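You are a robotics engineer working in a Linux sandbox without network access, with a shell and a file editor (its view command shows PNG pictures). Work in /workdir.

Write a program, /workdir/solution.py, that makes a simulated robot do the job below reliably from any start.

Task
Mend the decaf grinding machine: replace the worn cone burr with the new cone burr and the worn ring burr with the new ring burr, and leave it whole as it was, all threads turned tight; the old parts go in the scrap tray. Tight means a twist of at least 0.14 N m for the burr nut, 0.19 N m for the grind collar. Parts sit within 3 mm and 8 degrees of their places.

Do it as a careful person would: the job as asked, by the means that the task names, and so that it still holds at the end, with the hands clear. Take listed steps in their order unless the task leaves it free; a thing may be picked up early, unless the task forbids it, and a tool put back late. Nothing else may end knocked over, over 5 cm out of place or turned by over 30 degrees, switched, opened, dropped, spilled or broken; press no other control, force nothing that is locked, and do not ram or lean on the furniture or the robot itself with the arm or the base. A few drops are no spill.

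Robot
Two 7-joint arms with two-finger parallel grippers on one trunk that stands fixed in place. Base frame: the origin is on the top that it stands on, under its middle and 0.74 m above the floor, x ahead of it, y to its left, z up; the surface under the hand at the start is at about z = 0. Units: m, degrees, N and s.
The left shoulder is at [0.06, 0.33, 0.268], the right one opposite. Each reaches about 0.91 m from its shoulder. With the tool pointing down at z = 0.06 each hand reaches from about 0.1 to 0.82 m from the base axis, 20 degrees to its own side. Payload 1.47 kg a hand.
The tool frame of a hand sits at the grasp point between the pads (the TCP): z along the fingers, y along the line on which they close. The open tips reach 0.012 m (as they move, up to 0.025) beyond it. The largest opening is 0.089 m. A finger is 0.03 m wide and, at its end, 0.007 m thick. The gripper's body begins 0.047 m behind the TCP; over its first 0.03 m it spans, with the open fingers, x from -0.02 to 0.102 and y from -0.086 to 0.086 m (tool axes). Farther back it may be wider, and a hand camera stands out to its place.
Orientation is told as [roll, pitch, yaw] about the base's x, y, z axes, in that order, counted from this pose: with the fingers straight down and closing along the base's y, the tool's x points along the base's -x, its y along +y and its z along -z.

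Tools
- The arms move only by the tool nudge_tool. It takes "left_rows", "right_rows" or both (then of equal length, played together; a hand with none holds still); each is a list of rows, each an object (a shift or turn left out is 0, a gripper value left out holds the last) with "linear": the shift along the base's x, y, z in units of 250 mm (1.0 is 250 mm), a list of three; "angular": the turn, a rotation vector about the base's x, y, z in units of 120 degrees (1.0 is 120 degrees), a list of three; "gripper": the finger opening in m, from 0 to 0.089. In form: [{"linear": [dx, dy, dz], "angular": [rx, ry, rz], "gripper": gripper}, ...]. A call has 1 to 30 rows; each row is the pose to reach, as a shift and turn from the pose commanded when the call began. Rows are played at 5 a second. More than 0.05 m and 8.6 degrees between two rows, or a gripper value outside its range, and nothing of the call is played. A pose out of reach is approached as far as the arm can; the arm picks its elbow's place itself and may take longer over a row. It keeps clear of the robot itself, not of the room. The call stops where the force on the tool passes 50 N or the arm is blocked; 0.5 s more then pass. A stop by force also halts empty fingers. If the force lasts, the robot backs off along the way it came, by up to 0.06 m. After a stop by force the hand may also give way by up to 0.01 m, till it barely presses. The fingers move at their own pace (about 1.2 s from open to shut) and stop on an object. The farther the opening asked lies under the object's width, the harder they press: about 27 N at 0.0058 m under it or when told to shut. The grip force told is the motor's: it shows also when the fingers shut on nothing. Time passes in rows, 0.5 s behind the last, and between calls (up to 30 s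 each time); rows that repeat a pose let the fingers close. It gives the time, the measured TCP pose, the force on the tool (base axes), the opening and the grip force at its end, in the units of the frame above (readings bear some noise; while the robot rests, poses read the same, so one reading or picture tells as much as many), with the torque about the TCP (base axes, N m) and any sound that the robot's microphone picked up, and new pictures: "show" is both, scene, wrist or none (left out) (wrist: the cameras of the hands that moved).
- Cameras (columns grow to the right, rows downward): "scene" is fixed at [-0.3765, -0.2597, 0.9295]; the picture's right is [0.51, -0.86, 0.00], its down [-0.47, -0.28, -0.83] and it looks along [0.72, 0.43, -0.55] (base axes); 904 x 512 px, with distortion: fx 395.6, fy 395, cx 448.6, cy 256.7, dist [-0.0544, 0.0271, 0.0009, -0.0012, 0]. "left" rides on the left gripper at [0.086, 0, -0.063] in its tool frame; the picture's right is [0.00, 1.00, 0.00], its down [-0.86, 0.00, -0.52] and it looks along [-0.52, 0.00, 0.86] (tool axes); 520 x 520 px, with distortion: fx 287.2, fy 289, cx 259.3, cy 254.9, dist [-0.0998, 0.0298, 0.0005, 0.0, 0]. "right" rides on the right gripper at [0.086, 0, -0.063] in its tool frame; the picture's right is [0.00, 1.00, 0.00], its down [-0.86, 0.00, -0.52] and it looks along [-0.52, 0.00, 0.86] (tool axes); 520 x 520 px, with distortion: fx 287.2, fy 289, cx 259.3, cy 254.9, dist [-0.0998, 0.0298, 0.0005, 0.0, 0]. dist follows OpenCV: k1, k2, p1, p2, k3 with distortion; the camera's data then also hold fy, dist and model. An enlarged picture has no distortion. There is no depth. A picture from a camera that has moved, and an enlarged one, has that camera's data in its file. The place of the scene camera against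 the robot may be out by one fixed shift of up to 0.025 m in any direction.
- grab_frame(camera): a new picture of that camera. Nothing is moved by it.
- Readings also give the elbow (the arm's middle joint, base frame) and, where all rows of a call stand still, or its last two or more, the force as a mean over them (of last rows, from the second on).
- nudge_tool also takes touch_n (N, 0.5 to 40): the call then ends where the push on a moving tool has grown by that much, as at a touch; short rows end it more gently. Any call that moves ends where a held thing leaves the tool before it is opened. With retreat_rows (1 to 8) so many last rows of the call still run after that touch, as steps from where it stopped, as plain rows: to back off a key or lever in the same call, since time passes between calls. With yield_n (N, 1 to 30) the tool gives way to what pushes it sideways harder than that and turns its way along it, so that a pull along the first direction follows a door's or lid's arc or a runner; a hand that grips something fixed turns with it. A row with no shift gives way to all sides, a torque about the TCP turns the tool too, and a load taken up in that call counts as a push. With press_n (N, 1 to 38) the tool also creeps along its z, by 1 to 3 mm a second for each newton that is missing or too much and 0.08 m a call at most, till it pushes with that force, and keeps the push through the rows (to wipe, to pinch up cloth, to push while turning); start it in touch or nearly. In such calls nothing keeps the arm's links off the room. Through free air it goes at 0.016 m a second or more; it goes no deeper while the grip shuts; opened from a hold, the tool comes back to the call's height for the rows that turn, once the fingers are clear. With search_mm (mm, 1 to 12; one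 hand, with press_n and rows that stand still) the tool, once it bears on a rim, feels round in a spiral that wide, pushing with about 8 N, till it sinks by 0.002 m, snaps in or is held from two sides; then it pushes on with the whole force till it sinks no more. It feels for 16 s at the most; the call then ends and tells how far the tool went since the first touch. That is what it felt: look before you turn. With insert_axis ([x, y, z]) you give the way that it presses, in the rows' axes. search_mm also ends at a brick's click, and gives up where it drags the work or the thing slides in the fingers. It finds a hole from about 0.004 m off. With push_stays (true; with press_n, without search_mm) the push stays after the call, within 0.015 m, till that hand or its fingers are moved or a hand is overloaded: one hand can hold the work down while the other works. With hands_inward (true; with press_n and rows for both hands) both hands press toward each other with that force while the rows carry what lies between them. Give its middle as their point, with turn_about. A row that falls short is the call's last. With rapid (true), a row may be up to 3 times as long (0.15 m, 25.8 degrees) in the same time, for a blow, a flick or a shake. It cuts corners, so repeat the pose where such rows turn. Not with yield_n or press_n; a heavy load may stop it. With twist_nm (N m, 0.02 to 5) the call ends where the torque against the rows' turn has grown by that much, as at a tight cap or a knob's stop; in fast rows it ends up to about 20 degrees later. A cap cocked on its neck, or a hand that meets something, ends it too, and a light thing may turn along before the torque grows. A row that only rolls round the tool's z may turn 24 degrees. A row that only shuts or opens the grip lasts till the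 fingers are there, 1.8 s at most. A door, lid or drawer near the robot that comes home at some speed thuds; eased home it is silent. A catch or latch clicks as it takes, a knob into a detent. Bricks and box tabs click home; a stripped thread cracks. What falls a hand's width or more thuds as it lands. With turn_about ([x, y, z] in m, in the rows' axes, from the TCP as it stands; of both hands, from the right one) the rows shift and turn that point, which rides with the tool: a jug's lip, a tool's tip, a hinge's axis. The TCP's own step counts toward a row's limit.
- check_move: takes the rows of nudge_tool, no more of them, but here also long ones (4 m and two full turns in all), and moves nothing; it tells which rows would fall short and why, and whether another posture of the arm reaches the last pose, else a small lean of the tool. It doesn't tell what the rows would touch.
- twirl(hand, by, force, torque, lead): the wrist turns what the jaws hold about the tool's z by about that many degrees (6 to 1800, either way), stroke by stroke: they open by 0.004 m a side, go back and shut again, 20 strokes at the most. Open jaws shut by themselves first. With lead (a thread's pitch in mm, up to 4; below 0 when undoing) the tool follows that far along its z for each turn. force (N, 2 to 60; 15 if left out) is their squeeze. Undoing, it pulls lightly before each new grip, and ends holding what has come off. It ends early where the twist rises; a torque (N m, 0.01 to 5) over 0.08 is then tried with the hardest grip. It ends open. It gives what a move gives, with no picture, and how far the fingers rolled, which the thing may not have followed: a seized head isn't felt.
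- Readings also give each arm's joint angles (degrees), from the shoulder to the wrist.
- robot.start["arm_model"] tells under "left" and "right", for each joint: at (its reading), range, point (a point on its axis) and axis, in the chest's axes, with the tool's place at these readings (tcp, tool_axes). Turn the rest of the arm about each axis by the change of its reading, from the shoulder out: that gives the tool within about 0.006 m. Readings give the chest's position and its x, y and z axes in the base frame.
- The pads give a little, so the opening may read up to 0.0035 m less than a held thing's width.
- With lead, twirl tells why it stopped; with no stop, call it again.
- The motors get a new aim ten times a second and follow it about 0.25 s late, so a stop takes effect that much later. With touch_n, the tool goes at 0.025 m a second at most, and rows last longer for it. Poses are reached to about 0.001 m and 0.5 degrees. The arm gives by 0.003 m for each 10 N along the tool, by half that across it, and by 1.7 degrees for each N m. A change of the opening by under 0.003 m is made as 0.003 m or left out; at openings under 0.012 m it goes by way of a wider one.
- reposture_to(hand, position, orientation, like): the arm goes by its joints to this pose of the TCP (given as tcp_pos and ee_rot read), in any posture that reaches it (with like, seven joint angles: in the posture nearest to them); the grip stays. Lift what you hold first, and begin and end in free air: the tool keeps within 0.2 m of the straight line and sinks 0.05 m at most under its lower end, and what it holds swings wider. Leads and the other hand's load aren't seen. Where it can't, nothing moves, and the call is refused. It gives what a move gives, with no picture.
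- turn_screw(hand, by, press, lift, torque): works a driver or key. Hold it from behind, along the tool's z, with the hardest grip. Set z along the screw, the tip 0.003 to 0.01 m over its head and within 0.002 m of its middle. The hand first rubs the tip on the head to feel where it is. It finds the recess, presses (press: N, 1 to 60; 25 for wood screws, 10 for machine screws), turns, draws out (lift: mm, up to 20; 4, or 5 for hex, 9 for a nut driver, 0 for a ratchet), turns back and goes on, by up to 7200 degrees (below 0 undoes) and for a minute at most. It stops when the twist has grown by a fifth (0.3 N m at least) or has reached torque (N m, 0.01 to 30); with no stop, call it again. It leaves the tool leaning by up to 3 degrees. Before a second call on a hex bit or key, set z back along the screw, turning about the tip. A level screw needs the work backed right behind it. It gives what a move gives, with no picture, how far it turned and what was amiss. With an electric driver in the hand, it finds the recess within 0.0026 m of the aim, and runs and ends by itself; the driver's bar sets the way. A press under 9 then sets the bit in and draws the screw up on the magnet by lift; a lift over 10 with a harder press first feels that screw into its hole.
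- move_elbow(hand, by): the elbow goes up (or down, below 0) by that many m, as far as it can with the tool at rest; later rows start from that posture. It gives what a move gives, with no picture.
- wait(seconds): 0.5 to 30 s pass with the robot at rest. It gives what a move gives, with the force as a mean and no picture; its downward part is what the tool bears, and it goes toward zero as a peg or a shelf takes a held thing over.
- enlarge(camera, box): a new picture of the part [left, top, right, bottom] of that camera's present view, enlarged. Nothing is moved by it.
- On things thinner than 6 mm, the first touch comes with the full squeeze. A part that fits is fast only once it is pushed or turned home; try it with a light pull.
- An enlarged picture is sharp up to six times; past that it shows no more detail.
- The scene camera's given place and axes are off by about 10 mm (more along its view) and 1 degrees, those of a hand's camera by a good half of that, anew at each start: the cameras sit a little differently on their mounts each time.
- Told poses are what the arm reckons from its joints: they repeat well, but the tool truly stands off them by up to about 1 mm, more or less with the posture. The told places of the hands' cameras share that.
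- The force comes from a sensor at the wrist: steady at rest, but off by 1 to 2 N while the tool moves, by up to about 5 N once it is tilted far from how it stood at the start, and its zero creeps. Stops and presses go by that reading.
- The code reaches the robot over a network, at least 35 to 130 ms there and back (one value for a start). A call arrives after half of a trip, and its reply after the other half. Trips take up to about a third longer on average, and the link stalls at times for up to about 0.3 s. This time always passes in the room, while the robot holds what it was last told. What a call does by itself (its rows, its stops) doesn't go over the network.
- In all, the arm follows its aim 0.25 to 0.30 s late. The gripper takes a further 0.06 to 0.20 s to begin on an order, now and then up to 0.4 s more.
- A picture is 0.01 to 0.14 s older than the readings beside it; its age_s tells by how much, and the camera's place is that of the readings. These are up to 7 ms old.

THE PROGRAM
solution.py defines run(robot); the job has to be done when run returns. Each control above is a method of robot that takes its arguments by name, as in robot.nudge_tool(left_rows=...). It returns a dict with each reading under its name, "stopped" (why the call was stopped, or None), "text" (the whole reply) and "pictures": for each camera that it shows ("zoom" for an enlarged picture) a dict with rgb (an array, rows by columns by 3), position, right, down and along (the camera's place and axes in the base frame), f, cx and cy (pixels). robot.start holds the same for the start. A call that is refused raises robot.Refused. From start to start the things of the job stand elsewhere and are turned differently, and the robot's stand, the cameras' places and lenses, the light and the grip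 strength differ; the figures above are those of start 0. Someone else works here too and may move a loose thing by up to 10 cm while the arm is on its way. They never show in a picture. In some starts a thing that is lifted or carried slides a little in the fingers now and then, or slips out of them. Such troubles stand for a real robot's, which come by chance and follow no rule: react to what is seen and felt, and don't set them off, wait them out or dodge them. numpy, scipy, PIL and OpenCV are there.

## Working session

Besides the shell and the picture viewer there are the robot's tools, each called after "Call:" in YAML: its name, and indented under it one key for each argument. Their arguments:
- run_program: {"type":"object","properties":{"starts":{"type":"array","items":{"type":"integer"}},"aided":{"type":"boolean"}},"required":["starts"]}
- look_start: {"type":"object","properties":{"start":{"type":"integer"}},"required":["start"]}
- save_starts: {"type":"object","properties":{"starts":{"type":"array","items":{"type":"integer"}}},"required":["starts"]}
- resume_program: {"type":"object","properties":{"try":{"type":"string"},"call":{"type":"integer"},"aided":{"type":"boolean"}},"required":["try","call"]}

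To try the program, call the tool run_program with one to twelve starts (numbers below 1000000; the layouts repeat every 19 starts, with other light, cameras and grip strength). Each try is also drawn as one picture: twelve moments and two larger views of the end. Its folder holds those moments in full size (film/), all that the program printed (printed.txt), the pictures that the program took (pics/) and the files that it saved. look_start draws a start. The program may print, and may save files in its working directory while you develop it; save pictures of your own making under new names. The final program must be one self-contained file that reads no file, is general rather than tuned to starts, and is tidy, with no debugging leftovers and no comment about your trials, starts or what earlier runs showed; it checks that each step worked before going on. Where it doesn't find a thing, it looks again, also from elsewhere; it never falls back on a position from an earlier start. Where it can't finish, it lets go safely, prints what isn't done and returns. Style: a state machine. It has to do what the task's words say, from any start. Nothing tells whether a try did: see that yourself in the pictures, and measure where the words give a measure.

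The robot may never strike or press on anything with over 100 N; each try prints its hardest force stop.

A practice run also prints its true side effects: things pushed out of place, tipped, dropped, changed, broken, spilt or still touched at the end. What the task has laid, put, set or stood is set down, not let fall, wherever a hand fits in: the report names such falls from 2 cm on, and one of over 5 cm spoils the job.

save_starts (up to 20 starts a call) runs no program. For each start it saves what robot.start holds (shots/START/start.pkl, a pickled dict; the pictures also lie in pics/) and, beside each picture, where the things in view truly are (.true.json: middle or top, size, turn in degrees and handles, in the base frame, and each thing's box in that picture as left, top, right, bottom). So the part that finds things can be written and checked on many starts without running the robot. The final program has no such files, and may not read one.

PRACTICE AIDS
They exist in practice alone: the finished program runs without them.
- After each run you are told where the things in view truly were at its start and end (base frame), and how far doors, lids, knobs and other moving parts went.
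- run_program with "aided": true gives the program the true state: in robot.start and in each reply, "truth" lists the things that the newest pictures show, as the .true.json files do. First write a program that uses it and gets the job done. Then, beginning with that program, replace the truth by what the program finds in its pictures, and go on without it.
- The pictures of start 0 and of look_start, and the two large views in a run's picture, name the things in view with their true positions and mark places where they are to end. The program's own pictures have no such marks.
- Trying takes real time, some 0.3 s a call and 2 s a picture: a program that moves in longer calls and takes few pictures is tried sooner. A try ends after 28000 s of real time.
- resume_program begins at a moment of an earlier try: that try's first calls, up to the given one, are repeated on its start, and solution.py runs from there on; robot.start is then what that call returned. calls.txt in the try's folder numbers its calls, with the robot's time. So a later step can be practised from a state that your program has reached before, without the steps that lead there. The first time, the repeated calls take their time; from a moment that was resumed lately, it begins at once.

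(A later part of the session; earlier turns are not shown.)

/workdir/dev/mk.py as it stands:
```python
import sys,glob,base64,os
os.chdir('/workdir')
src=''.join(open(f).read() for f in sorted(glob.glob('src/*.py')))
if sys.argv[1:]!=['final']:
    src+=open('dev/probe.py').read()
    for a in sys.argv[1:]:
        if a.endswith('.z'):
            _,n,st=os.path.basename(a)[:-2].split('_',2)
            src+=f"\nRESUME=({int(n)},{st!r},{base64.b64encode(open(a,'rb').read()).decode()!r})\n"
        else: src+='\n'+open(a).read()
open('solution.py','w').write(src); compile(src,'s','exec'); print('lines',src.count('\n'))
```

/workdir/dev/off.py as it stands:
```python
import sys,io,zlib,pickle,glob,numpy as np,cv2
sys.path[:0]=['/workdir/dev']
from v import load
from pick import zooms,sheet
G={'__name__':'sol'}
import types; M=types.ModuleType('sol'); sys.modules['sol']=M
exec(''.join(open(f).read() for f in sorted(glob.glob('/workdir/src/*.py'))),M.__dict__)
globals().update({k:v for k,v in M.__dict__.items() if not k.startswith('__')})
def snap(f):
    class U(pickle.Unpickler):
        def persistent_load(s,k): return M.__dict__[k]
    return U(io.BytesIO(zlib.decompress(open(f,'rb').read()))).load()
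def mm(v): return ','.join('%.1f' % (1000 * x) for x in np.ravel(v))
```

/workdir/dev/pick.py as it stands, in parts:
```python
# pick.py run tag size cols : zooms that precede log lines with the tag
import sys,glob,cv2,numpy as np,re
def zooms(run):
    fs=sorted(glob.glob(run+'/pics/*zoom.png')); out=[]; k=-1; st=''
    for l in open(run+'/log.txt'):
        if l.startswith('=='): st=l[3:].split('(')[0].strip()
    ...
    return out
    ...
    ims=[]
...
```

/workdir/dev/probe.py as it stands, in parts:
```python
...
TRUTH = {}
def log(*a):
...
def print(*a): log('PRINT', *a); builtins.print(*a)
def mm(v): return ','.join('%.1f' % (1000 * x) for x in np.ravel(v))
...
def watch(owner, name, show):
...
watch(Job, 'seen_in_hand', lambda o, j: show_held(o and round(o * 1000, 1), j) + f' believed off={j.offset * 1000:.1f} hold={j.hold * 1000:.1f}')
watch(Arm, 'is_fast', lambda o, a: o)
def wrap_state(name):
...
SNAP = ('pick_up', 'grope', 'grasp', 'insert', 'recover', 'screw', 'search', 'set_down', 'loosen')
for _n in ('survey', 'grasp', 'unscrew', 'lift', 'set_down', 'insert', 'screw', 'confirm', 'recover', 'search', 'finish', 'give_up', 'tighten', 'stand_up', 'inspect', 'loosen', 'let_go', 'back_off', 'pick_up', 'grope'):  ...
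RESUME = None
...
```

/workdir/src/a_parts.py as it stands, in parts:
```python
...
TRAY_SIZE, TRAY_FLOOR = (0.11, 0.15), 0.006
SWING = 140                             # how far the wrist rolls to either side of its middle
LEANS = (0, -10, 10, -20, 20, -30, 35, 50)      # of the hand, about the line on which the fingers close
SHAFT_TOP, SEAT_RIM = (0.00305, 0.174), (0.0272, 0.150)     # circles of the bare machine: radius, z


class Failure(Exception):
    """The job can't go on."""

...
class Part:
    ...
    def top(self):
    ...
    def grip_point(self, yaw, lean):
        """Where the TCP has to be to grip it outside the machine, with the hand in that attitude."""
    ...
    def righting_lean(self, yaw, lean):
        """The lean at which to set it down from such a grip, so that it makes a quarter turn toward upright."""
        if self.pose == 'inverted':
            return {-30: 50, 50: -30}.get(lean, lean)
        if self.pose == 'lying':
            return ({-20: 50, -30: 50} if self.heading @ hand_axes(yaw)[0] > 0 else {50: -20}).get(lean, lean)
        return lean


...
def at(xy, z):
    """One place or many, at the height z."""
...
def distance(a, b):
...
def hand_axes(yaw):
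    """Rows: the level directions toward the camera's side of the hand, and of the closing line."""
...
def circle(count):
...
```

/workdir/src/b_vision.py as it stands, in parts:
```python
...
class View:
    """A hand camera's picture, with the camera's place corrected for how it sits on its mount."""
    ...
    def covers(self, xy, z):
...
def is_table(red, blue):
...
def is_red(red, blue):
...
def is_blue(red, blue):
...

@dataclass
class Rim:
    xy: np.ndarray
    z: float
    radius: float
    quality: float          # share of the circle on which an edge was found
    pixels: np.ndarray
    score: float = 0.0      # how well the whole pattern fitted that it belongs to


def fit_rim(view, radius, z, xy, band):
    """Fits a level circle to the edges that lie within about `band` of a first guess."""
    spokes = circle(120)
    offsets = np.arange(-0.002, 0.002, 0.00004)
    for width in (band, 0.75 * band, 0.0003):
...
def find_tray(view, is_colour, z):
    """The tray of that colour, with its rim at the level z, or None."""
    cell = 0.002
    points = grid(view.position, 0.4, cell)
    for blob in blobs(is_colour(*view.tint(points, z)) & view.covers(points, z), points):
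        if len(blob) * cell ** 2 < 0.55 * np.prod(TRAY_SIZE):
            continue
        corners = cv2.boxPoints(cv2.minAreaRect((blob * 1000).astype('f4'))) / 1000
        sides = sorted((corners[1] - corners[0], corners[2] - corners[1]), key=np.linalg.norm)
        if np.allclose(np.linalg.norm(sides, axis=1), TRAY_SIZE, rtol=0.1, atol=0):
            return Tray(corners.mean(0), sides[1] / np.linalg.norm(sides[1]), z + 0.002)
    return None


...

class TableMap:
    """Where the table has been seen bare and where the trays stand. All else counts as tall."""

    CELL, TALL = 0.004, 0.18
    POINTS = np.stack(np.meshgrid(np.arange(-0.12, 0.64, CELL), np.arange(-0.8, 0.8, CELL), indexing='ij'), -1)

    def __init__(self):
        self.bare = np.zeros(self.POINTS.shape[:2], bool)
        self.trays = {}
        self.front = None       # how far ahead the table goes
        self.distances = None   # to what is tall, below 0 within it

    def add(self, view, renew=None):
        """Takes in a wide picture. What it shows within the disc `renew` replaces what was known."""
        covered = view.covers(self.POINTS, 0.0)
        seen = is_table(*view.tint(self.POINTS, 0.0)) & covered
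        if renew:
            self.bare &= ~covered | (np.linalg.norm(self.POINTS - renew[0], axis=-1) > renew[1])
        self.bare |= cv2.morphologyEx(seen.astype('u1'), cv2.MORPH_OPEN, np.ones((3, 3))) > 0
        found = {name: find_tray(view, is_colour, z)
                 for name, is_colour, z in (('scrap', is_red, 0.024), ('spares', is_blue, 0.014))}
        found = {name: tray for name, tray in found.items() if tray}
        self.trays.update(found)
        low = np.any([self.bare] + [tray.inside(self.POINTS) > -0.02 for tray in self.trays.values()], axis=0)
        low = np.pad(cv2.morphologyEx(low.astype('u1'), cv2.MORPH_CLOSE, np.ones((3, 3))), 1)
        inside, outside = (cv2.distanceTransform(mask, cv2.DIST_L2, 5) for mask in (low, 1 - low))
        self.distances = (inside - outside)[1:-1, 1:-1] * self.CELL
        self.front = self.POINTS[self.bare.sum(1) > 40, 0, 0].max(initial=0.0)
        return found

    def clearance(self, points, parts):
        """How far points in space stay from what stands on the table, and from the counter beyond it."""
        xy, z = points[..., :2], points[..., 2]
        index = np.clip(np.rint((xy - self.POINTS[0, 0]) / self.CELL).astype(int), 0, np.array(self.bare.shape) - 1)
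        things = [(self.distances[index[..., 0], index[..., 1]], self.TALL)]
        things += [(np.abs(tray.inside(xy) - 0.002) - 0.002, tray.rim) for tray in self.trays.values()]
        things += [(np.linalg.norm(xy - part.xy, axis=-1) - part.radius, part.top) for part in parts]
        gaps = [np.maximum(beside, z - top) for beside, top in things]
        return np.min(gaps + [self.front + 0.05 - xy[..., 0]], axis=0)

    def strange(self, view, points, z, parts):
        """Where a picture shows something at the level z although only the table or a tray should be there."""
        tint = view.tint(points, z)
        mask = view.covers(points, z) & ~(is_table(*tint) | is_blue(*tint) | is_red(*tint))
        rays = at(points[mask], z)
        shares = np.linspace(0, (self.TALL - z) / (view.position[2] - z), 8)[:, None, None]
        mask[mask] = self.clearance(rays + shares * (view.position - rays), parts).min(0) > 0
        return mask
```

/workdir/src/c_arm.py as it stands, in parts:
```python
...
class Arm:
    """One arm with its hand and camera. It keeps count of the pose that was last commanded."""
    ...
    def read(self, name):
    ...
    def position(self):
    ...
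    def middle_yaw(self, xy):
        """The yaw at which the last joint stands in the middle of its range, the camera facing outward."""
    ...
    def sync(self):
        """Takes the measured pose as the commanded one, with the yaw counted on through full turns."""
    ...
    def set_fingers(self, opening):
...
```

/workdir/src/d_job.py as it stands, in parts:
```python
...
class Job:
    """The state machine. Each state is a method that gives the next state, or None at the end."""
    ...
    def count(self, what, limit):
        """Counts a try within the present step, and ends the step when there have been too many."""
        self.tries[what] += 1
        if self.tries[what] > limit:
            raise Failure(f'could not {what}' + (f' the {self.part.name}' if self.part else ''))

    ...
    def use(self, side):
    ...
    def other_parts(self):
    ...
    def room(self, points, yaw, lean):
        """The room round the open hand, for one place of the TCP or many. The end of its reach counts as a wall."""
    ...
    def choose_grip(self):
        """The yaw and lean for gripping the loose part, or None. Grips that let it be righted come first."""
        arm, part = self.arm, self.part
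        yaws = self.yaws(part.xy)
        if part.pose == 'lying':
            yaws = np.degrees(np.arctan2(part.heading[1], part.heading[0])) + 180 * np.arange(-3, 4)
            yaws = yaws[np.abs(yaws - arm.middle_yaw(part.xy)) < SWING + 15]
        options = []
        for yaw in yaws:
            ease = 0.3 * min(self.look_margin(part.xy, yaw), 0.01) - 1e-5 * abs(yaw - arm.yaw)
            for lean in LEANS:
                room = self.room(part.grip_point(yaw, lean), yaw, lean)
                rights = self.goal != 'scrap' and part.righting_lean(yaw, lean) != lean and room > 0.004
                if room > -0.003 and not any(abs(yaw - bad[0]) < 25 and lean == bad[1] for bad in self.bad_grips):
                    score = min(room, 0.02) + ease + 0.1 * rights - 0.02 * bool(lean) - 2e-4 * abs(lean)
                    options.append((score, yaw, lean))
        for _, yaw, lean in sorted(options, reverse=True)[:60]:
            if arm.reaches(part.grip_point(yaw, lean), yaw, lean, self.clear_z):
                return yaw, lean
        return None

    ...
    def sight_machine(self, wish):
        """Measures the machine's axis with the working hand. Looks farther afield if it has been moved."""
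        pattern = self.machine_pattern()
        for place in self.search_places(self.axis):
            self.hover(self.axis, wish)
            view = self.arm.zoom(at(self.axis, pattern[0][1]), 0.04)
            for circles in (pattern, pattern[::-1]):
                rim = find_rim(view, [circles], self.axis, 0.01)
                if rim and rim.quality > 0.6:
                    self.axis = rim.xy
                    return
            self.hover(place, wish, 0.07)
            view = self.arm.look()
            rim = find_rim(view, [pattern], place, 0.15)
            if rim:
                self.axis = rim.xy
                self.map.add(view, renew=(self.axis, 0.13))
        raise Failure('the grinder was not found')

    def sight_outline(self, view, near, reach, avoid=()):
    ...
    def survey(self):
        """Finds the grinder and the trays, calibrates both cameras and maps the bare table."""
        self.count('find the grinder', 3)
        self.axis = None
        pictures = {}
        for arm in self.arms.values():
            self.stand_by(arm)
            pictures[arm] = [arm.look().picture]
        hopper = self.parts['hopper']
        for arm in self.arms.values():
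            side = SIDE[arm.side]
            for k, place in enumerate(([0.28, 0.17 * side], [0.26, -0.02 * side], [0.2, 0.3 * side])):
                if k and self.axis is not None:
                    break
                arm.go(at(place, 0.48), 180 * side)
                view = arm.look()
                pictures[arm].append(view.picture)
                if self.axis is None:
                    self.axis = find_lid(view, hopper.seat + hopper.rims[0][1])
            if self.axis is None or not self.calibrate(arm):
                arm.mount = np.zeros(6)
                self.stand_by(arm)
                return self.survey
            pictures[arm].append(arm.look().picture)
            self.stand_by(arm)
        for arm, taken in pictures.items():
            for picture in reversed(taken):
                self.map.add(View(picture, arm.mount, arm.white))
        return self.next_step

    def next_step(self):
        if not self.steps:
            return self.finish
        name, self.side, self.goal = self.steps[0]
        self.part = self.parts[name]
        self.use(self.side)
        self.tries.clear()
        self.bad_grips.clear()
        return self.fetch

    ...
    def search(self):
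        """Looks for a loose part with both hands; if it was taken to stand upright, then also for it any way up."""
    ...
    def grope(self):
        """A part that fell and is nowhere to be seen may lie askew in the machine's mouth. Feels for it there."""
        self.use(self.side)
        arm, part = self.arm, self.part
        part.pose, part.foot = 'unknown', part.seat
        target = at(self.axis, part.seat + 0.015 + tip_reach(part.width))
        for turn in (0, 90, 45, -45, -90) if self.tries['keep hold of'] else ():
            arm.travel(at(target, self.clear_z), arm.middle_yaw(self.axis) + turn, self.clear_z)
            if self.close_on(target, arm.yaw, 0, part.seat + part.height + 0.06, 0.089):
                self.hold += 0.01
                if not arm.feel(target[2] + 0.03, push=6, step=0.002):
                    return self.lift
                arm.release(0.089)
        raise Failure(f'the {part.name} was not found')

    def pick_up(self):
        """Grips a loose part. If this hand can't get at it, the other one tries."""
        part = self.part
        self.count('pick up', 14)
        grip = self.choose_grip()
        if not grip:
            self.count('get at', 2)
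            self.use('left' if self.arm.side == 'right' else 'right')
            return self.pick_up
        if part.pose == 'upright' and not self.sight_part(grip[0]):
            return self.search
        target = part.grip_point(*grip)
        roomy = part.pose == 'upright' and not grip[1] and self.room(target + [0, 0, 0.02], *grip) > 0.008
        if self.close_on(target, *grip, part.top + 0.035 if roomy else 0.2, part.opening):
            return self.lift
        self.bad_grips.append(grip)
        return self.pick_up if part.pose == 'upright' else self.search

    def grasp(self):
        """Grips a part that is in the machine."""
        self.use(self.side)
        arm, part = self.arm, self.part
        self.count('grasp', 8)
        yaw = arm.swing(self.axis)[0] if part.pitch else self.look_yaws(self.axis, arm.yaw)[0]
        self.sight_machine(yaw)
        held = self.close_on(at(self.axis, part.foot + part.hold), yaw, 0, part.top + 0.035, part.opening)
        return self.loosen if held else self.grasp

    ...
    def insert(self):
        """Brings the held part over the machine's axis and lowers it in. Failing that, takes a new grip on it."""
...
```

View /workdir/tmp/a.png

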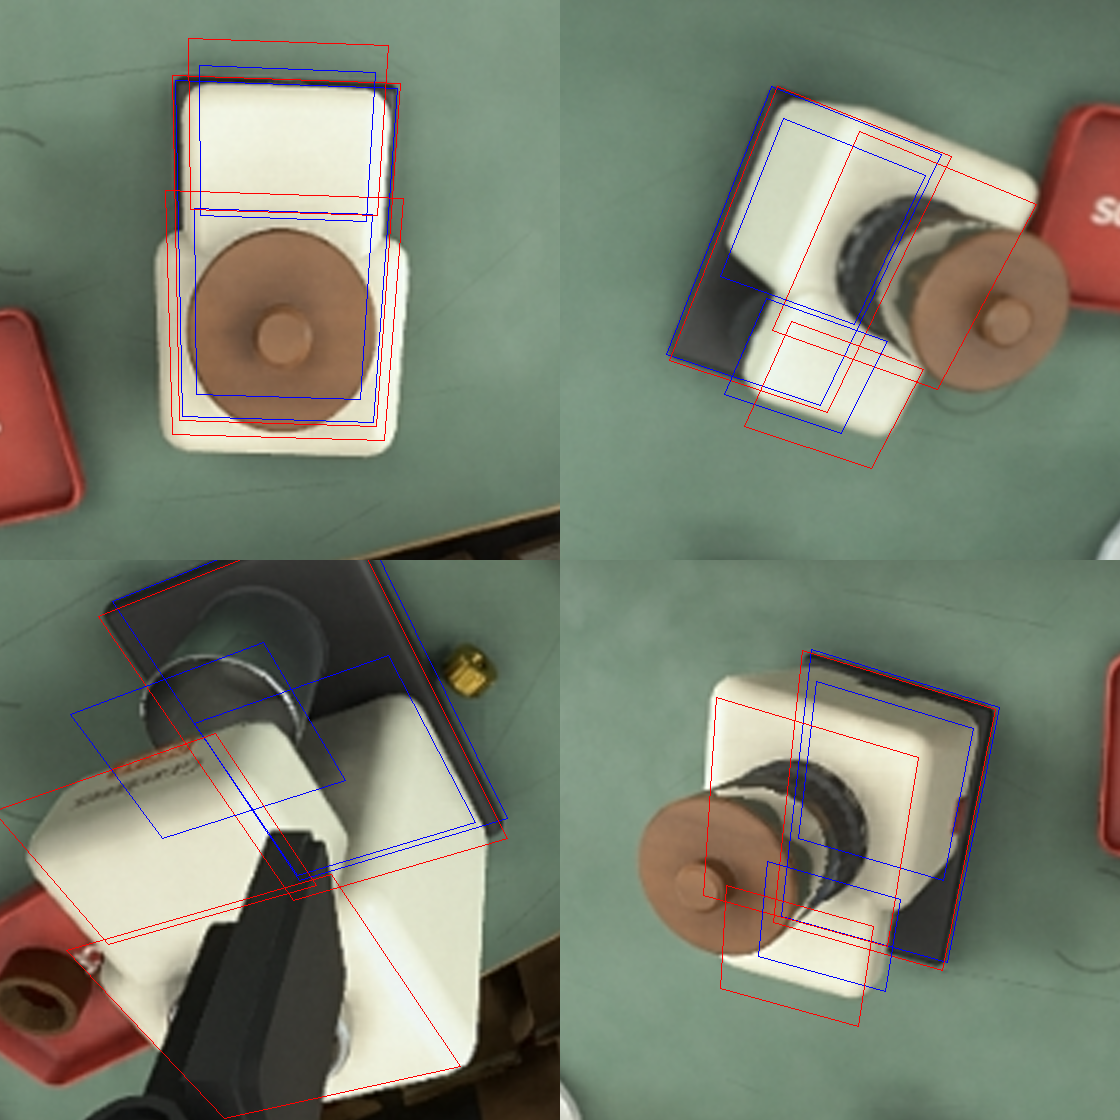

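```bash
cd /workdir; python3 - <<'E'
import re
def sub(f,a,b,n=1):
    s=open(f).read(); assert s.count(a)>=1,(f,a); 
    if n: assert s.count(a)==n,(f,a,s.count(a))
    open(f,'w').write(s.replace(a,b))
A,B,C,D=[f'src/{x}.py' for x in ('a_parts','b_vision','c_arm','d_job')]
sub(A,"""SHAFT_TOP, SEAT_RIM = (0.00305, 0.174), (0.0272, 0.150)     # circles of the bare machine: radius, z
""","""SHAFT_TOP, SEAT_RIM = (0.00305, 0.174), (0.0272, 0.150)     # circles of the bare machine: radius, z
# The machine's plate, body, head, catch cup and burr seat: middle ahead of its axis, width, length and top.
MACHINE = ((0.022, 0.112, 0.164, 0.014), (-0.011, 0.102, 0.092, 0.14), (0.04, 0.078, 0.086, 0.14),
           (0.066, 0.056, 0.056, 0.07), (0.0, 0.064, 0.064, 0.18))
""")
sub(B,'''@dataclass
class Tray:
    xy: np.ndarray
    along: np.ndarray       # direction of its long side
    rim: float              # its height

    def inside(self, xy):
        """How far points lie inside its outer edge."""
        offset = np.asarray(xy) - self.xy
        return np.minimum(TRAY_SIZE[0] / 2 - np.abs(offset @ [-self.along[1], self.along[0]]),
                          TRAY_SIZE[1] / 2 - np.abs(offset @ self.along))
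''','''@dataclass
class Box:
    xy: np.ndarray
    along: np.ndarray       # direction of its length
    width: float
    length: float
    top: float

    def inside(self, xy):
        """How far points lie inside its outline."""
        offset = np.asarray(xy) - self.xy
        return np.minimum(self.width / 2 - np.abs(offset @ [-self.along[1], self.along[0]]),
                          self.length / 2 - np.abs(offset @ self.along))
''')
sub(B,"return Tray(corners.mean(0), sides[1] / np.linalg.norm(sides[1]), z + 0.002)","return Box(corners.mean(0), sides[1] / np.linalg.norm(sides[1]), *TRAY_SIZE, z + 0.002)")
s=open(B).read(); i=s.index('class TableMap:')
s=s[:i]+'''class TableMap:
    """Where the table has been seen bare, and where the machine and the trays stand. All else counts as tall."""

    CELL, TALL = 0.004, 0.18
    POINTS = np.stack(np.meshgrid(np.arange(-0.12, 0.64, CELL), np.arange(-0.8, 0.8, CELL), indexing='ij'), -1)

    def __init__(self):
        self.bare = np.zeros(self.POINTS.shape[:2], bool)
        self.machine, self.trays = [], {}
        self.front = None       # how far ahead the table goes
        self.distances = None   # to what is tall, below 0 within it

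    def add(self, view, renew=None):
        """Takes in a wide picture. What it shows within the disc `renew` replaces what was known."""
        covered = view.covers(self.POINTS, 0.0)
        seen = is_table(*view.tint(self.POINTS, 0.0)) & covered
        if renew:
            self.bare &= ~covered | (np.linalg.norm(self.POINTS - renew[0], axis=-1) > renew[1])
        self.bare |= cv2.morphologyEx(seen.astype('u1'), cv2.MORPH_OPEN, np.ones((3, 3))) > 0
        found = {name: find_tray(view, is_colour, z)
                 for name, is_colour, z in (('scrap', is_red, 0.024), ('spares', is_blue, 0.014))}
        found = {name: tray for name, tray in found.items() if tray}
        self.trays.update(found)
        self.update()
        return found

    def place_machine(self, axis):
        """Turns the machine about its axis until its plate fills the gap in the bare table."""
        near = np.linalg.norm(self.POINTS - axis, axis=-1) < 0.14

        def boxes(heading):
            return [Box(axis + ahead * heading, heading, *sizes) for ahead, *sizes in MACHINE]

        def misfit(machine):
            inside = machine[0].inside(self.POINTS[near])
            return self.bare[near][inside > 0].sum() - self.bare[near][(inside < 0) & (inside > -0.015)].sum()

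        self.machine = min(map(boxes, circle(240)), key=misfit)
        self.update()

    def update(self):
        known = [box.inside(self.POINTS) > -0.02 for box in [*self.trays.values(), *self.machine[:1]]]
        low = cv2.morphologyEx(np.any([self.bare] + known, axis=0).astype('u1'), cv2.MORPH_CLOSE, np.ones((3, 3)))
        labels = cv2.connectedComponents(low)[1]
        table = labels == np.bincount(labels[low > 0], minlength=1).argmax()
        low = np.pad(table.astype('u1'), 1)
        inside, outside = (cv2.distanceTransform(mask, cv2.DIST_L2, 5) for mask in (low, 1 - low))
        self.distances = (inside - outside)[1:-1, 1:-1] * self.CELL
        self.front = self.POINTS[(table & self.bare).sum(1) > 40, 0, 0].max(initial=0.0)

    def clearance(self, points, parts):
        """How far points in space stay from what stands on the table, and from the counter beyond it."""
        xy, z = points[..., :2], points[..., 2]
        index = np.clip(np.rint((xy - self.POINTS[0, 0]) / self.CELL).astype(int), 0, np.array(self.bare.shape) - 1)
        things = [(self.distances[index[..., 0], index[..., 1]], self.TALL)]
        things += [(-box.inside(xy), box.top) for box in self.machine]
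        things += [(np.abs(tray.inside(xy) - 0.002) - 0.002, tray.top) for tray in self.trays.values()]
        things += [(np.linalg.norm(xy - part.xy, axis=-1) - part.radius, part.top) for part in parts]
        gaps = [np.maximum(beside, z - top) for beside, top in things]
        return np.min(gaps + [self.front + 0.05 - xy[..., 0]], axis=0)

    def strange(self, view, points, z, parts):
        """Where a picture shows something at the level z although only the table or a tray should be there."""
        tint = view.tint(points, z)
        mask = view.covers(points, z) & ~(is_table(*tint) | is_blue(*tint) | is_red(*tint))
        rays = at(points[mask], z)
        shares = np.linspace(-z, self.TALL - z, 13)[:, None, None] / (view.position[2] - z)
        mask[mask] = self.clearance(rays + shares * (view.position - rays), parts).min(0) > 0
        return mask


'''
open(B,'w').write(s)
sub(D,"""                self.map.add(view, renew=(self.axis, 0.13))
""","""                self.map.add(view, renew=(self.axis, 0.13))
                self.map.place_machine(self.axis)
""")
sub(D,"""                self.map.add(View(picture, arm.mount, arm.white))
""","""                self.map.add(View(picture, arm.mount, arm.white))
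        self.map.place_machine(self.axis)
""")
sub(D,'''        self.tries[what] += 1
        if self.tries[what] > limit:''','''        self.tries[what, self.steps[0]] += 1
        if self.tries[what, self.steps[0]] > limit:''')
sub(D,"        self.tries.clear()\n","")
sub(D,"if self.tries['keep hold of'] else ()","if self.tries['keep hold of', self.steps[0]] else ()")
sub(D,'''        yaws = self.yaws(part.xy)
        if part.pose == 'lying':
            yaws = np.degrees(np.arctan2(part.heading[1], part.heading[0])) + 180 * np.arange(-3, 4)
            yaws = yaws[np.abs(yaws - arm.middle_yaw(part.xy)) < SWING + 15]
''','''        yaws = self.yaws(part.xy)
        if part.pose == 'lying':
            across = np.degrees(np.arctan2(part.heading[1], part.heading[0])) + 180 * np.arange(-3, 4)
            yaws = np.r_[yaws, across[np.abs(across - arm.middle_yaw(part.xy)) < SWING + 15]]
''')
sub(A,'''        if self.pose == 'lying':
            return ({-20: 50, -30: 50} if self.heading @ hand_axes(yaw)[0] > 0 else {50: -20}).get(lean, lean)
        return lean
''','''        along = self.heading @ hand_axes(yaw)[0] if self.pose == 'lying' else 0.0
        return ({-20: 50, -30: 50} if along > 0.99 else {50: -20} if along < -0.99 else {}).get(lean, lean)
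''')
sub(D,'''        grip = self.choose_grip()
        if not grip:
            self.count('get at', 2)
            self.use('left' if self.arm.side == 'right' else 'right')
            return self.pick_up
''','''        grip = self.choose_grip()
        if not grip:
            return self.make_room
''')
sub(D,'''    def grasp(self):''','''    def make_room(self):
        """The hand can't get at the part. Moves a neighbour out of the way, or lets the other hand try."""
        self.count('get at', 5)
        for other in self.other_parts():
            if other.place == 'loose' and other.pose == 'upright' and distance(other.xy, self.part.xy) < 0.2:
                other.place = 'hand'
                grip, other.place = self.choose_grip(), 'loose'
                if grip:
                    self.steps.insert(0, (other.name, self.arm.side, 'loose'))
                    return self.next_step
        self.use('left' if self.arm.side == 'right' else 'right')
        return self.pick_up

    def grasp(self):''')
sub(D,'''"""Grips a loose part. If this hand can't get at it, the other one tries."""''','''"""Grips a loose part."""''')
sub('dev/probe.py',"'pick_up', 'grope'): wrap","'pick_up', 'grope', 'make_room'): wrap")
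sub('dev/probe.py',"watch(Arm, 'is_fast'","watch(TableMap, 'place_machine', lambda o, m, a: f\"heading {np.degrees(np.arctan2(*m.machine[0].along[::-1])):.0f} true {(TRUTH.get('decaf grinder') or {}).get('yaw', 0) - 90} front {m.front:.3f}\")\nwatch(Arm, 'is_fast'")
E
cat > dev/x_drop.py <<'E'
import random
P_DROP, NO_HOPPER = 0.35, True
DROP = {'left': None, 'rnd': None, 'n': Counter()}
_lift = Job.lift
def _lift2(j):
    if DROP['rnd'] is None: DROP['rnd'] = random.Random(int(j.axis[0] * 1e7) + j.robot.n)
    key = j.steps[0]; DROP['n'][key] += 1
    on = DROP['n'][key] == 1 and DROP['rnd'].random() < P_DROP and not (NO_HOPPER and j.part.name == 'hopper')
    DROP['left'] = DROP['rnd'].uniform(0.0, 0.22) if on else None
    return _lift(j)
_lift2.__name__ = 'lift'; Job.lift = _lift2
_play = Arm.play
def _play2(arm, poses, grip=None, **options):
    if arm.holding and DROP['left'] is not None and not options:
        path = np.cumsum(np.linalg.norm(np.diff(np.r_[[arm.aim], poses[:, :3]], axis=0), axis=1))
        k = int(np.searchsorted(path, DROP['left']))
        if k < min(len(poses), 27):
            DROP['left'] = None
            rows = arm.rows(np.r_[poses, poses[-1:], poses[-1:]][:k + 3])
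            for r in rows[k:]: r['gripper'] = min(arm.gap + 0.005, 0.089)
            arm.reading = arm.robot.nudge_tool(**{f'{arm.side}_rows': rows}); arm.sync()
            log('INJECT', JOB.part.name, JOB.goal, mm(poses[k, :3]))
            arm.holding = False; arm.set_fingers(arm.gap); raise Dropped
        DROP['left'] -= path[-1]
    return _play(arm, poses, grip, **options)
Arm.play = _play2
E
cat > dev/t8.py <<'E'
from off import *
import time
j=snap('/workdir/runs/030_start18/snap_329_pick_up.z')
E
python3 - <<'E'
s=open('/workdir/dev/off.py').read()
s=s.replace("return M.__dict__[k]","return M.__dict__[{'Tray':'Box'}.get(k,k)]")
open('/workdir/dev/off.py','w').write(s)
E
cat >> dev/t8.py <<'E'
for t in j.map.trays.values(): t.width,t.length,t.top=0.11,0.15,t.rim
t0=time.time(); j.map.place_machine(j.axis); print(time.time()-t0,j.map.machine[0],j.map.front)
part=j.part
for k in range(2):
  for yaw in j.yaws(part.xy)[7:16]:
    print(round(yaw),[round(1000*float(j.room(part.grip_point(yaw,l),yaw,l))) for l in LEANS])
  j.parts['hopper'].place='hand'
E
cd dev; python3 t8.py
```

```text
0.053885459899902344 Box(xy=array([ 2.70911806e-01, -1.73883922e-04]), along=array([-0.95105652,  0.30901699]), width=0.112, length=0.164, top=0.014) 0.4400000000000005
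-162 [-39, -42, -37, -39, -38, -29, -40, -43]
-148 [-33, -30, -35, -22, -39, -18, -32, -38]
-134 [-24, -20, -27, -24, -35, -20, -33, -37]
-120 [-14, -18, -19, -14, -29, -19, -39, -45]
-106 [-13, -14, -19, -13, -29, -12, -31, -29]
-92 [-11, -18, -19, -19, -29, -19, -37, -32]
-78 [-14, -22, -19, -26, -29, -24, -37, -33]
-64 [-20, -22, -23, -19, -30, -16, -32, -34]
-50 [-25, -27, -25, -20, -29, -15, -27, -34]
-162 [-39, -42, -37, -39, -38, -29, -40, -43]
-148 [-33, -30, -35, -22, -39, -16, -32, -38]
-134 [-24, -20, -27, -13, -35, -13, -33, -37]
-120 [-14, -10, -19, -8, -29, -8, -39, -45]
-106 [-13, -7, -19, -2, -29, -1, -31, -29]
-92 [-11, -7, -19, -2, -29, 2, -37, -32]
-78 [-14, -11, -19, -2, -29, -2, -37, -33]
-64 [-20, -17, -23, -10, -30, -10, -32, -34]
-50 [-25, -27, -25, -20, -29, -15, -27, -34]
```

```bash
cd /workdir; python3 dev/mk.py dev/x_drop.py; cat > dev/sum.py <<'E'
import sys,glob,re
for d in sorted(glob.glob(f'/workdir/runs/{sys.argv[1]}*'),key=lambda d:(d.split('_start')[0],int(re.findall(r'start(\d+)',d)[0]))):
    print('#####',d.split('/')[-1])
    try: L=open(d+'/log.txt').read().split('\n')
    except Exception as e: print(e); continue
    on=False; out=[]
    for i,l in enumerate(L):
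        if l.startswith(('INJECT','!!')) or 'Traceback' in l: on=True
        if 'place_machine' in l and len(sys.argv)>2: print(l)
        if on:
            if l.startswith('=='):
                m=re.match(r'== (\w+) (.*) ?\(after call (\d+)',l); 
                out.append(f'{m[1]}@{m[3]}')
                if m[1] in('let_go','finish') : on=False
            elif l.startswith('INJECT'): out.append('\n  '+l)
            elif l.startswith('!!'): out.append(('\n  NATURAL ' if 'Dropped' in l and not any(x.startswith('INJECT') for x in L[i-3:i]) else '')+l[:90].replace('!! Dropped ','DROP'))
            elif 'sight_part' in l:
                m=re.search(r'sight_part (\w+) (\S+) foot (\S+) (\w+) (?:\[true (\S+) tilt (\S+)\])?',l)
                out.append(f'[{m[1][0]} {m[4]} tilt {m[6]}'+(f' at {m[5]}' if m[1]!='True' else '')+']')
            elif 'choose_grip' in l: out.append('('+l.split('choose_grip ')[1]+')')
            if l.startswith('== grasp') and not any(x.startswith('!!') for x in L[i-8:i]): on=False
        if l.startswith('END'): out.append('\n  '+l[:200])
    print(' '.join(out))
E
```

```text
lines 1488
```

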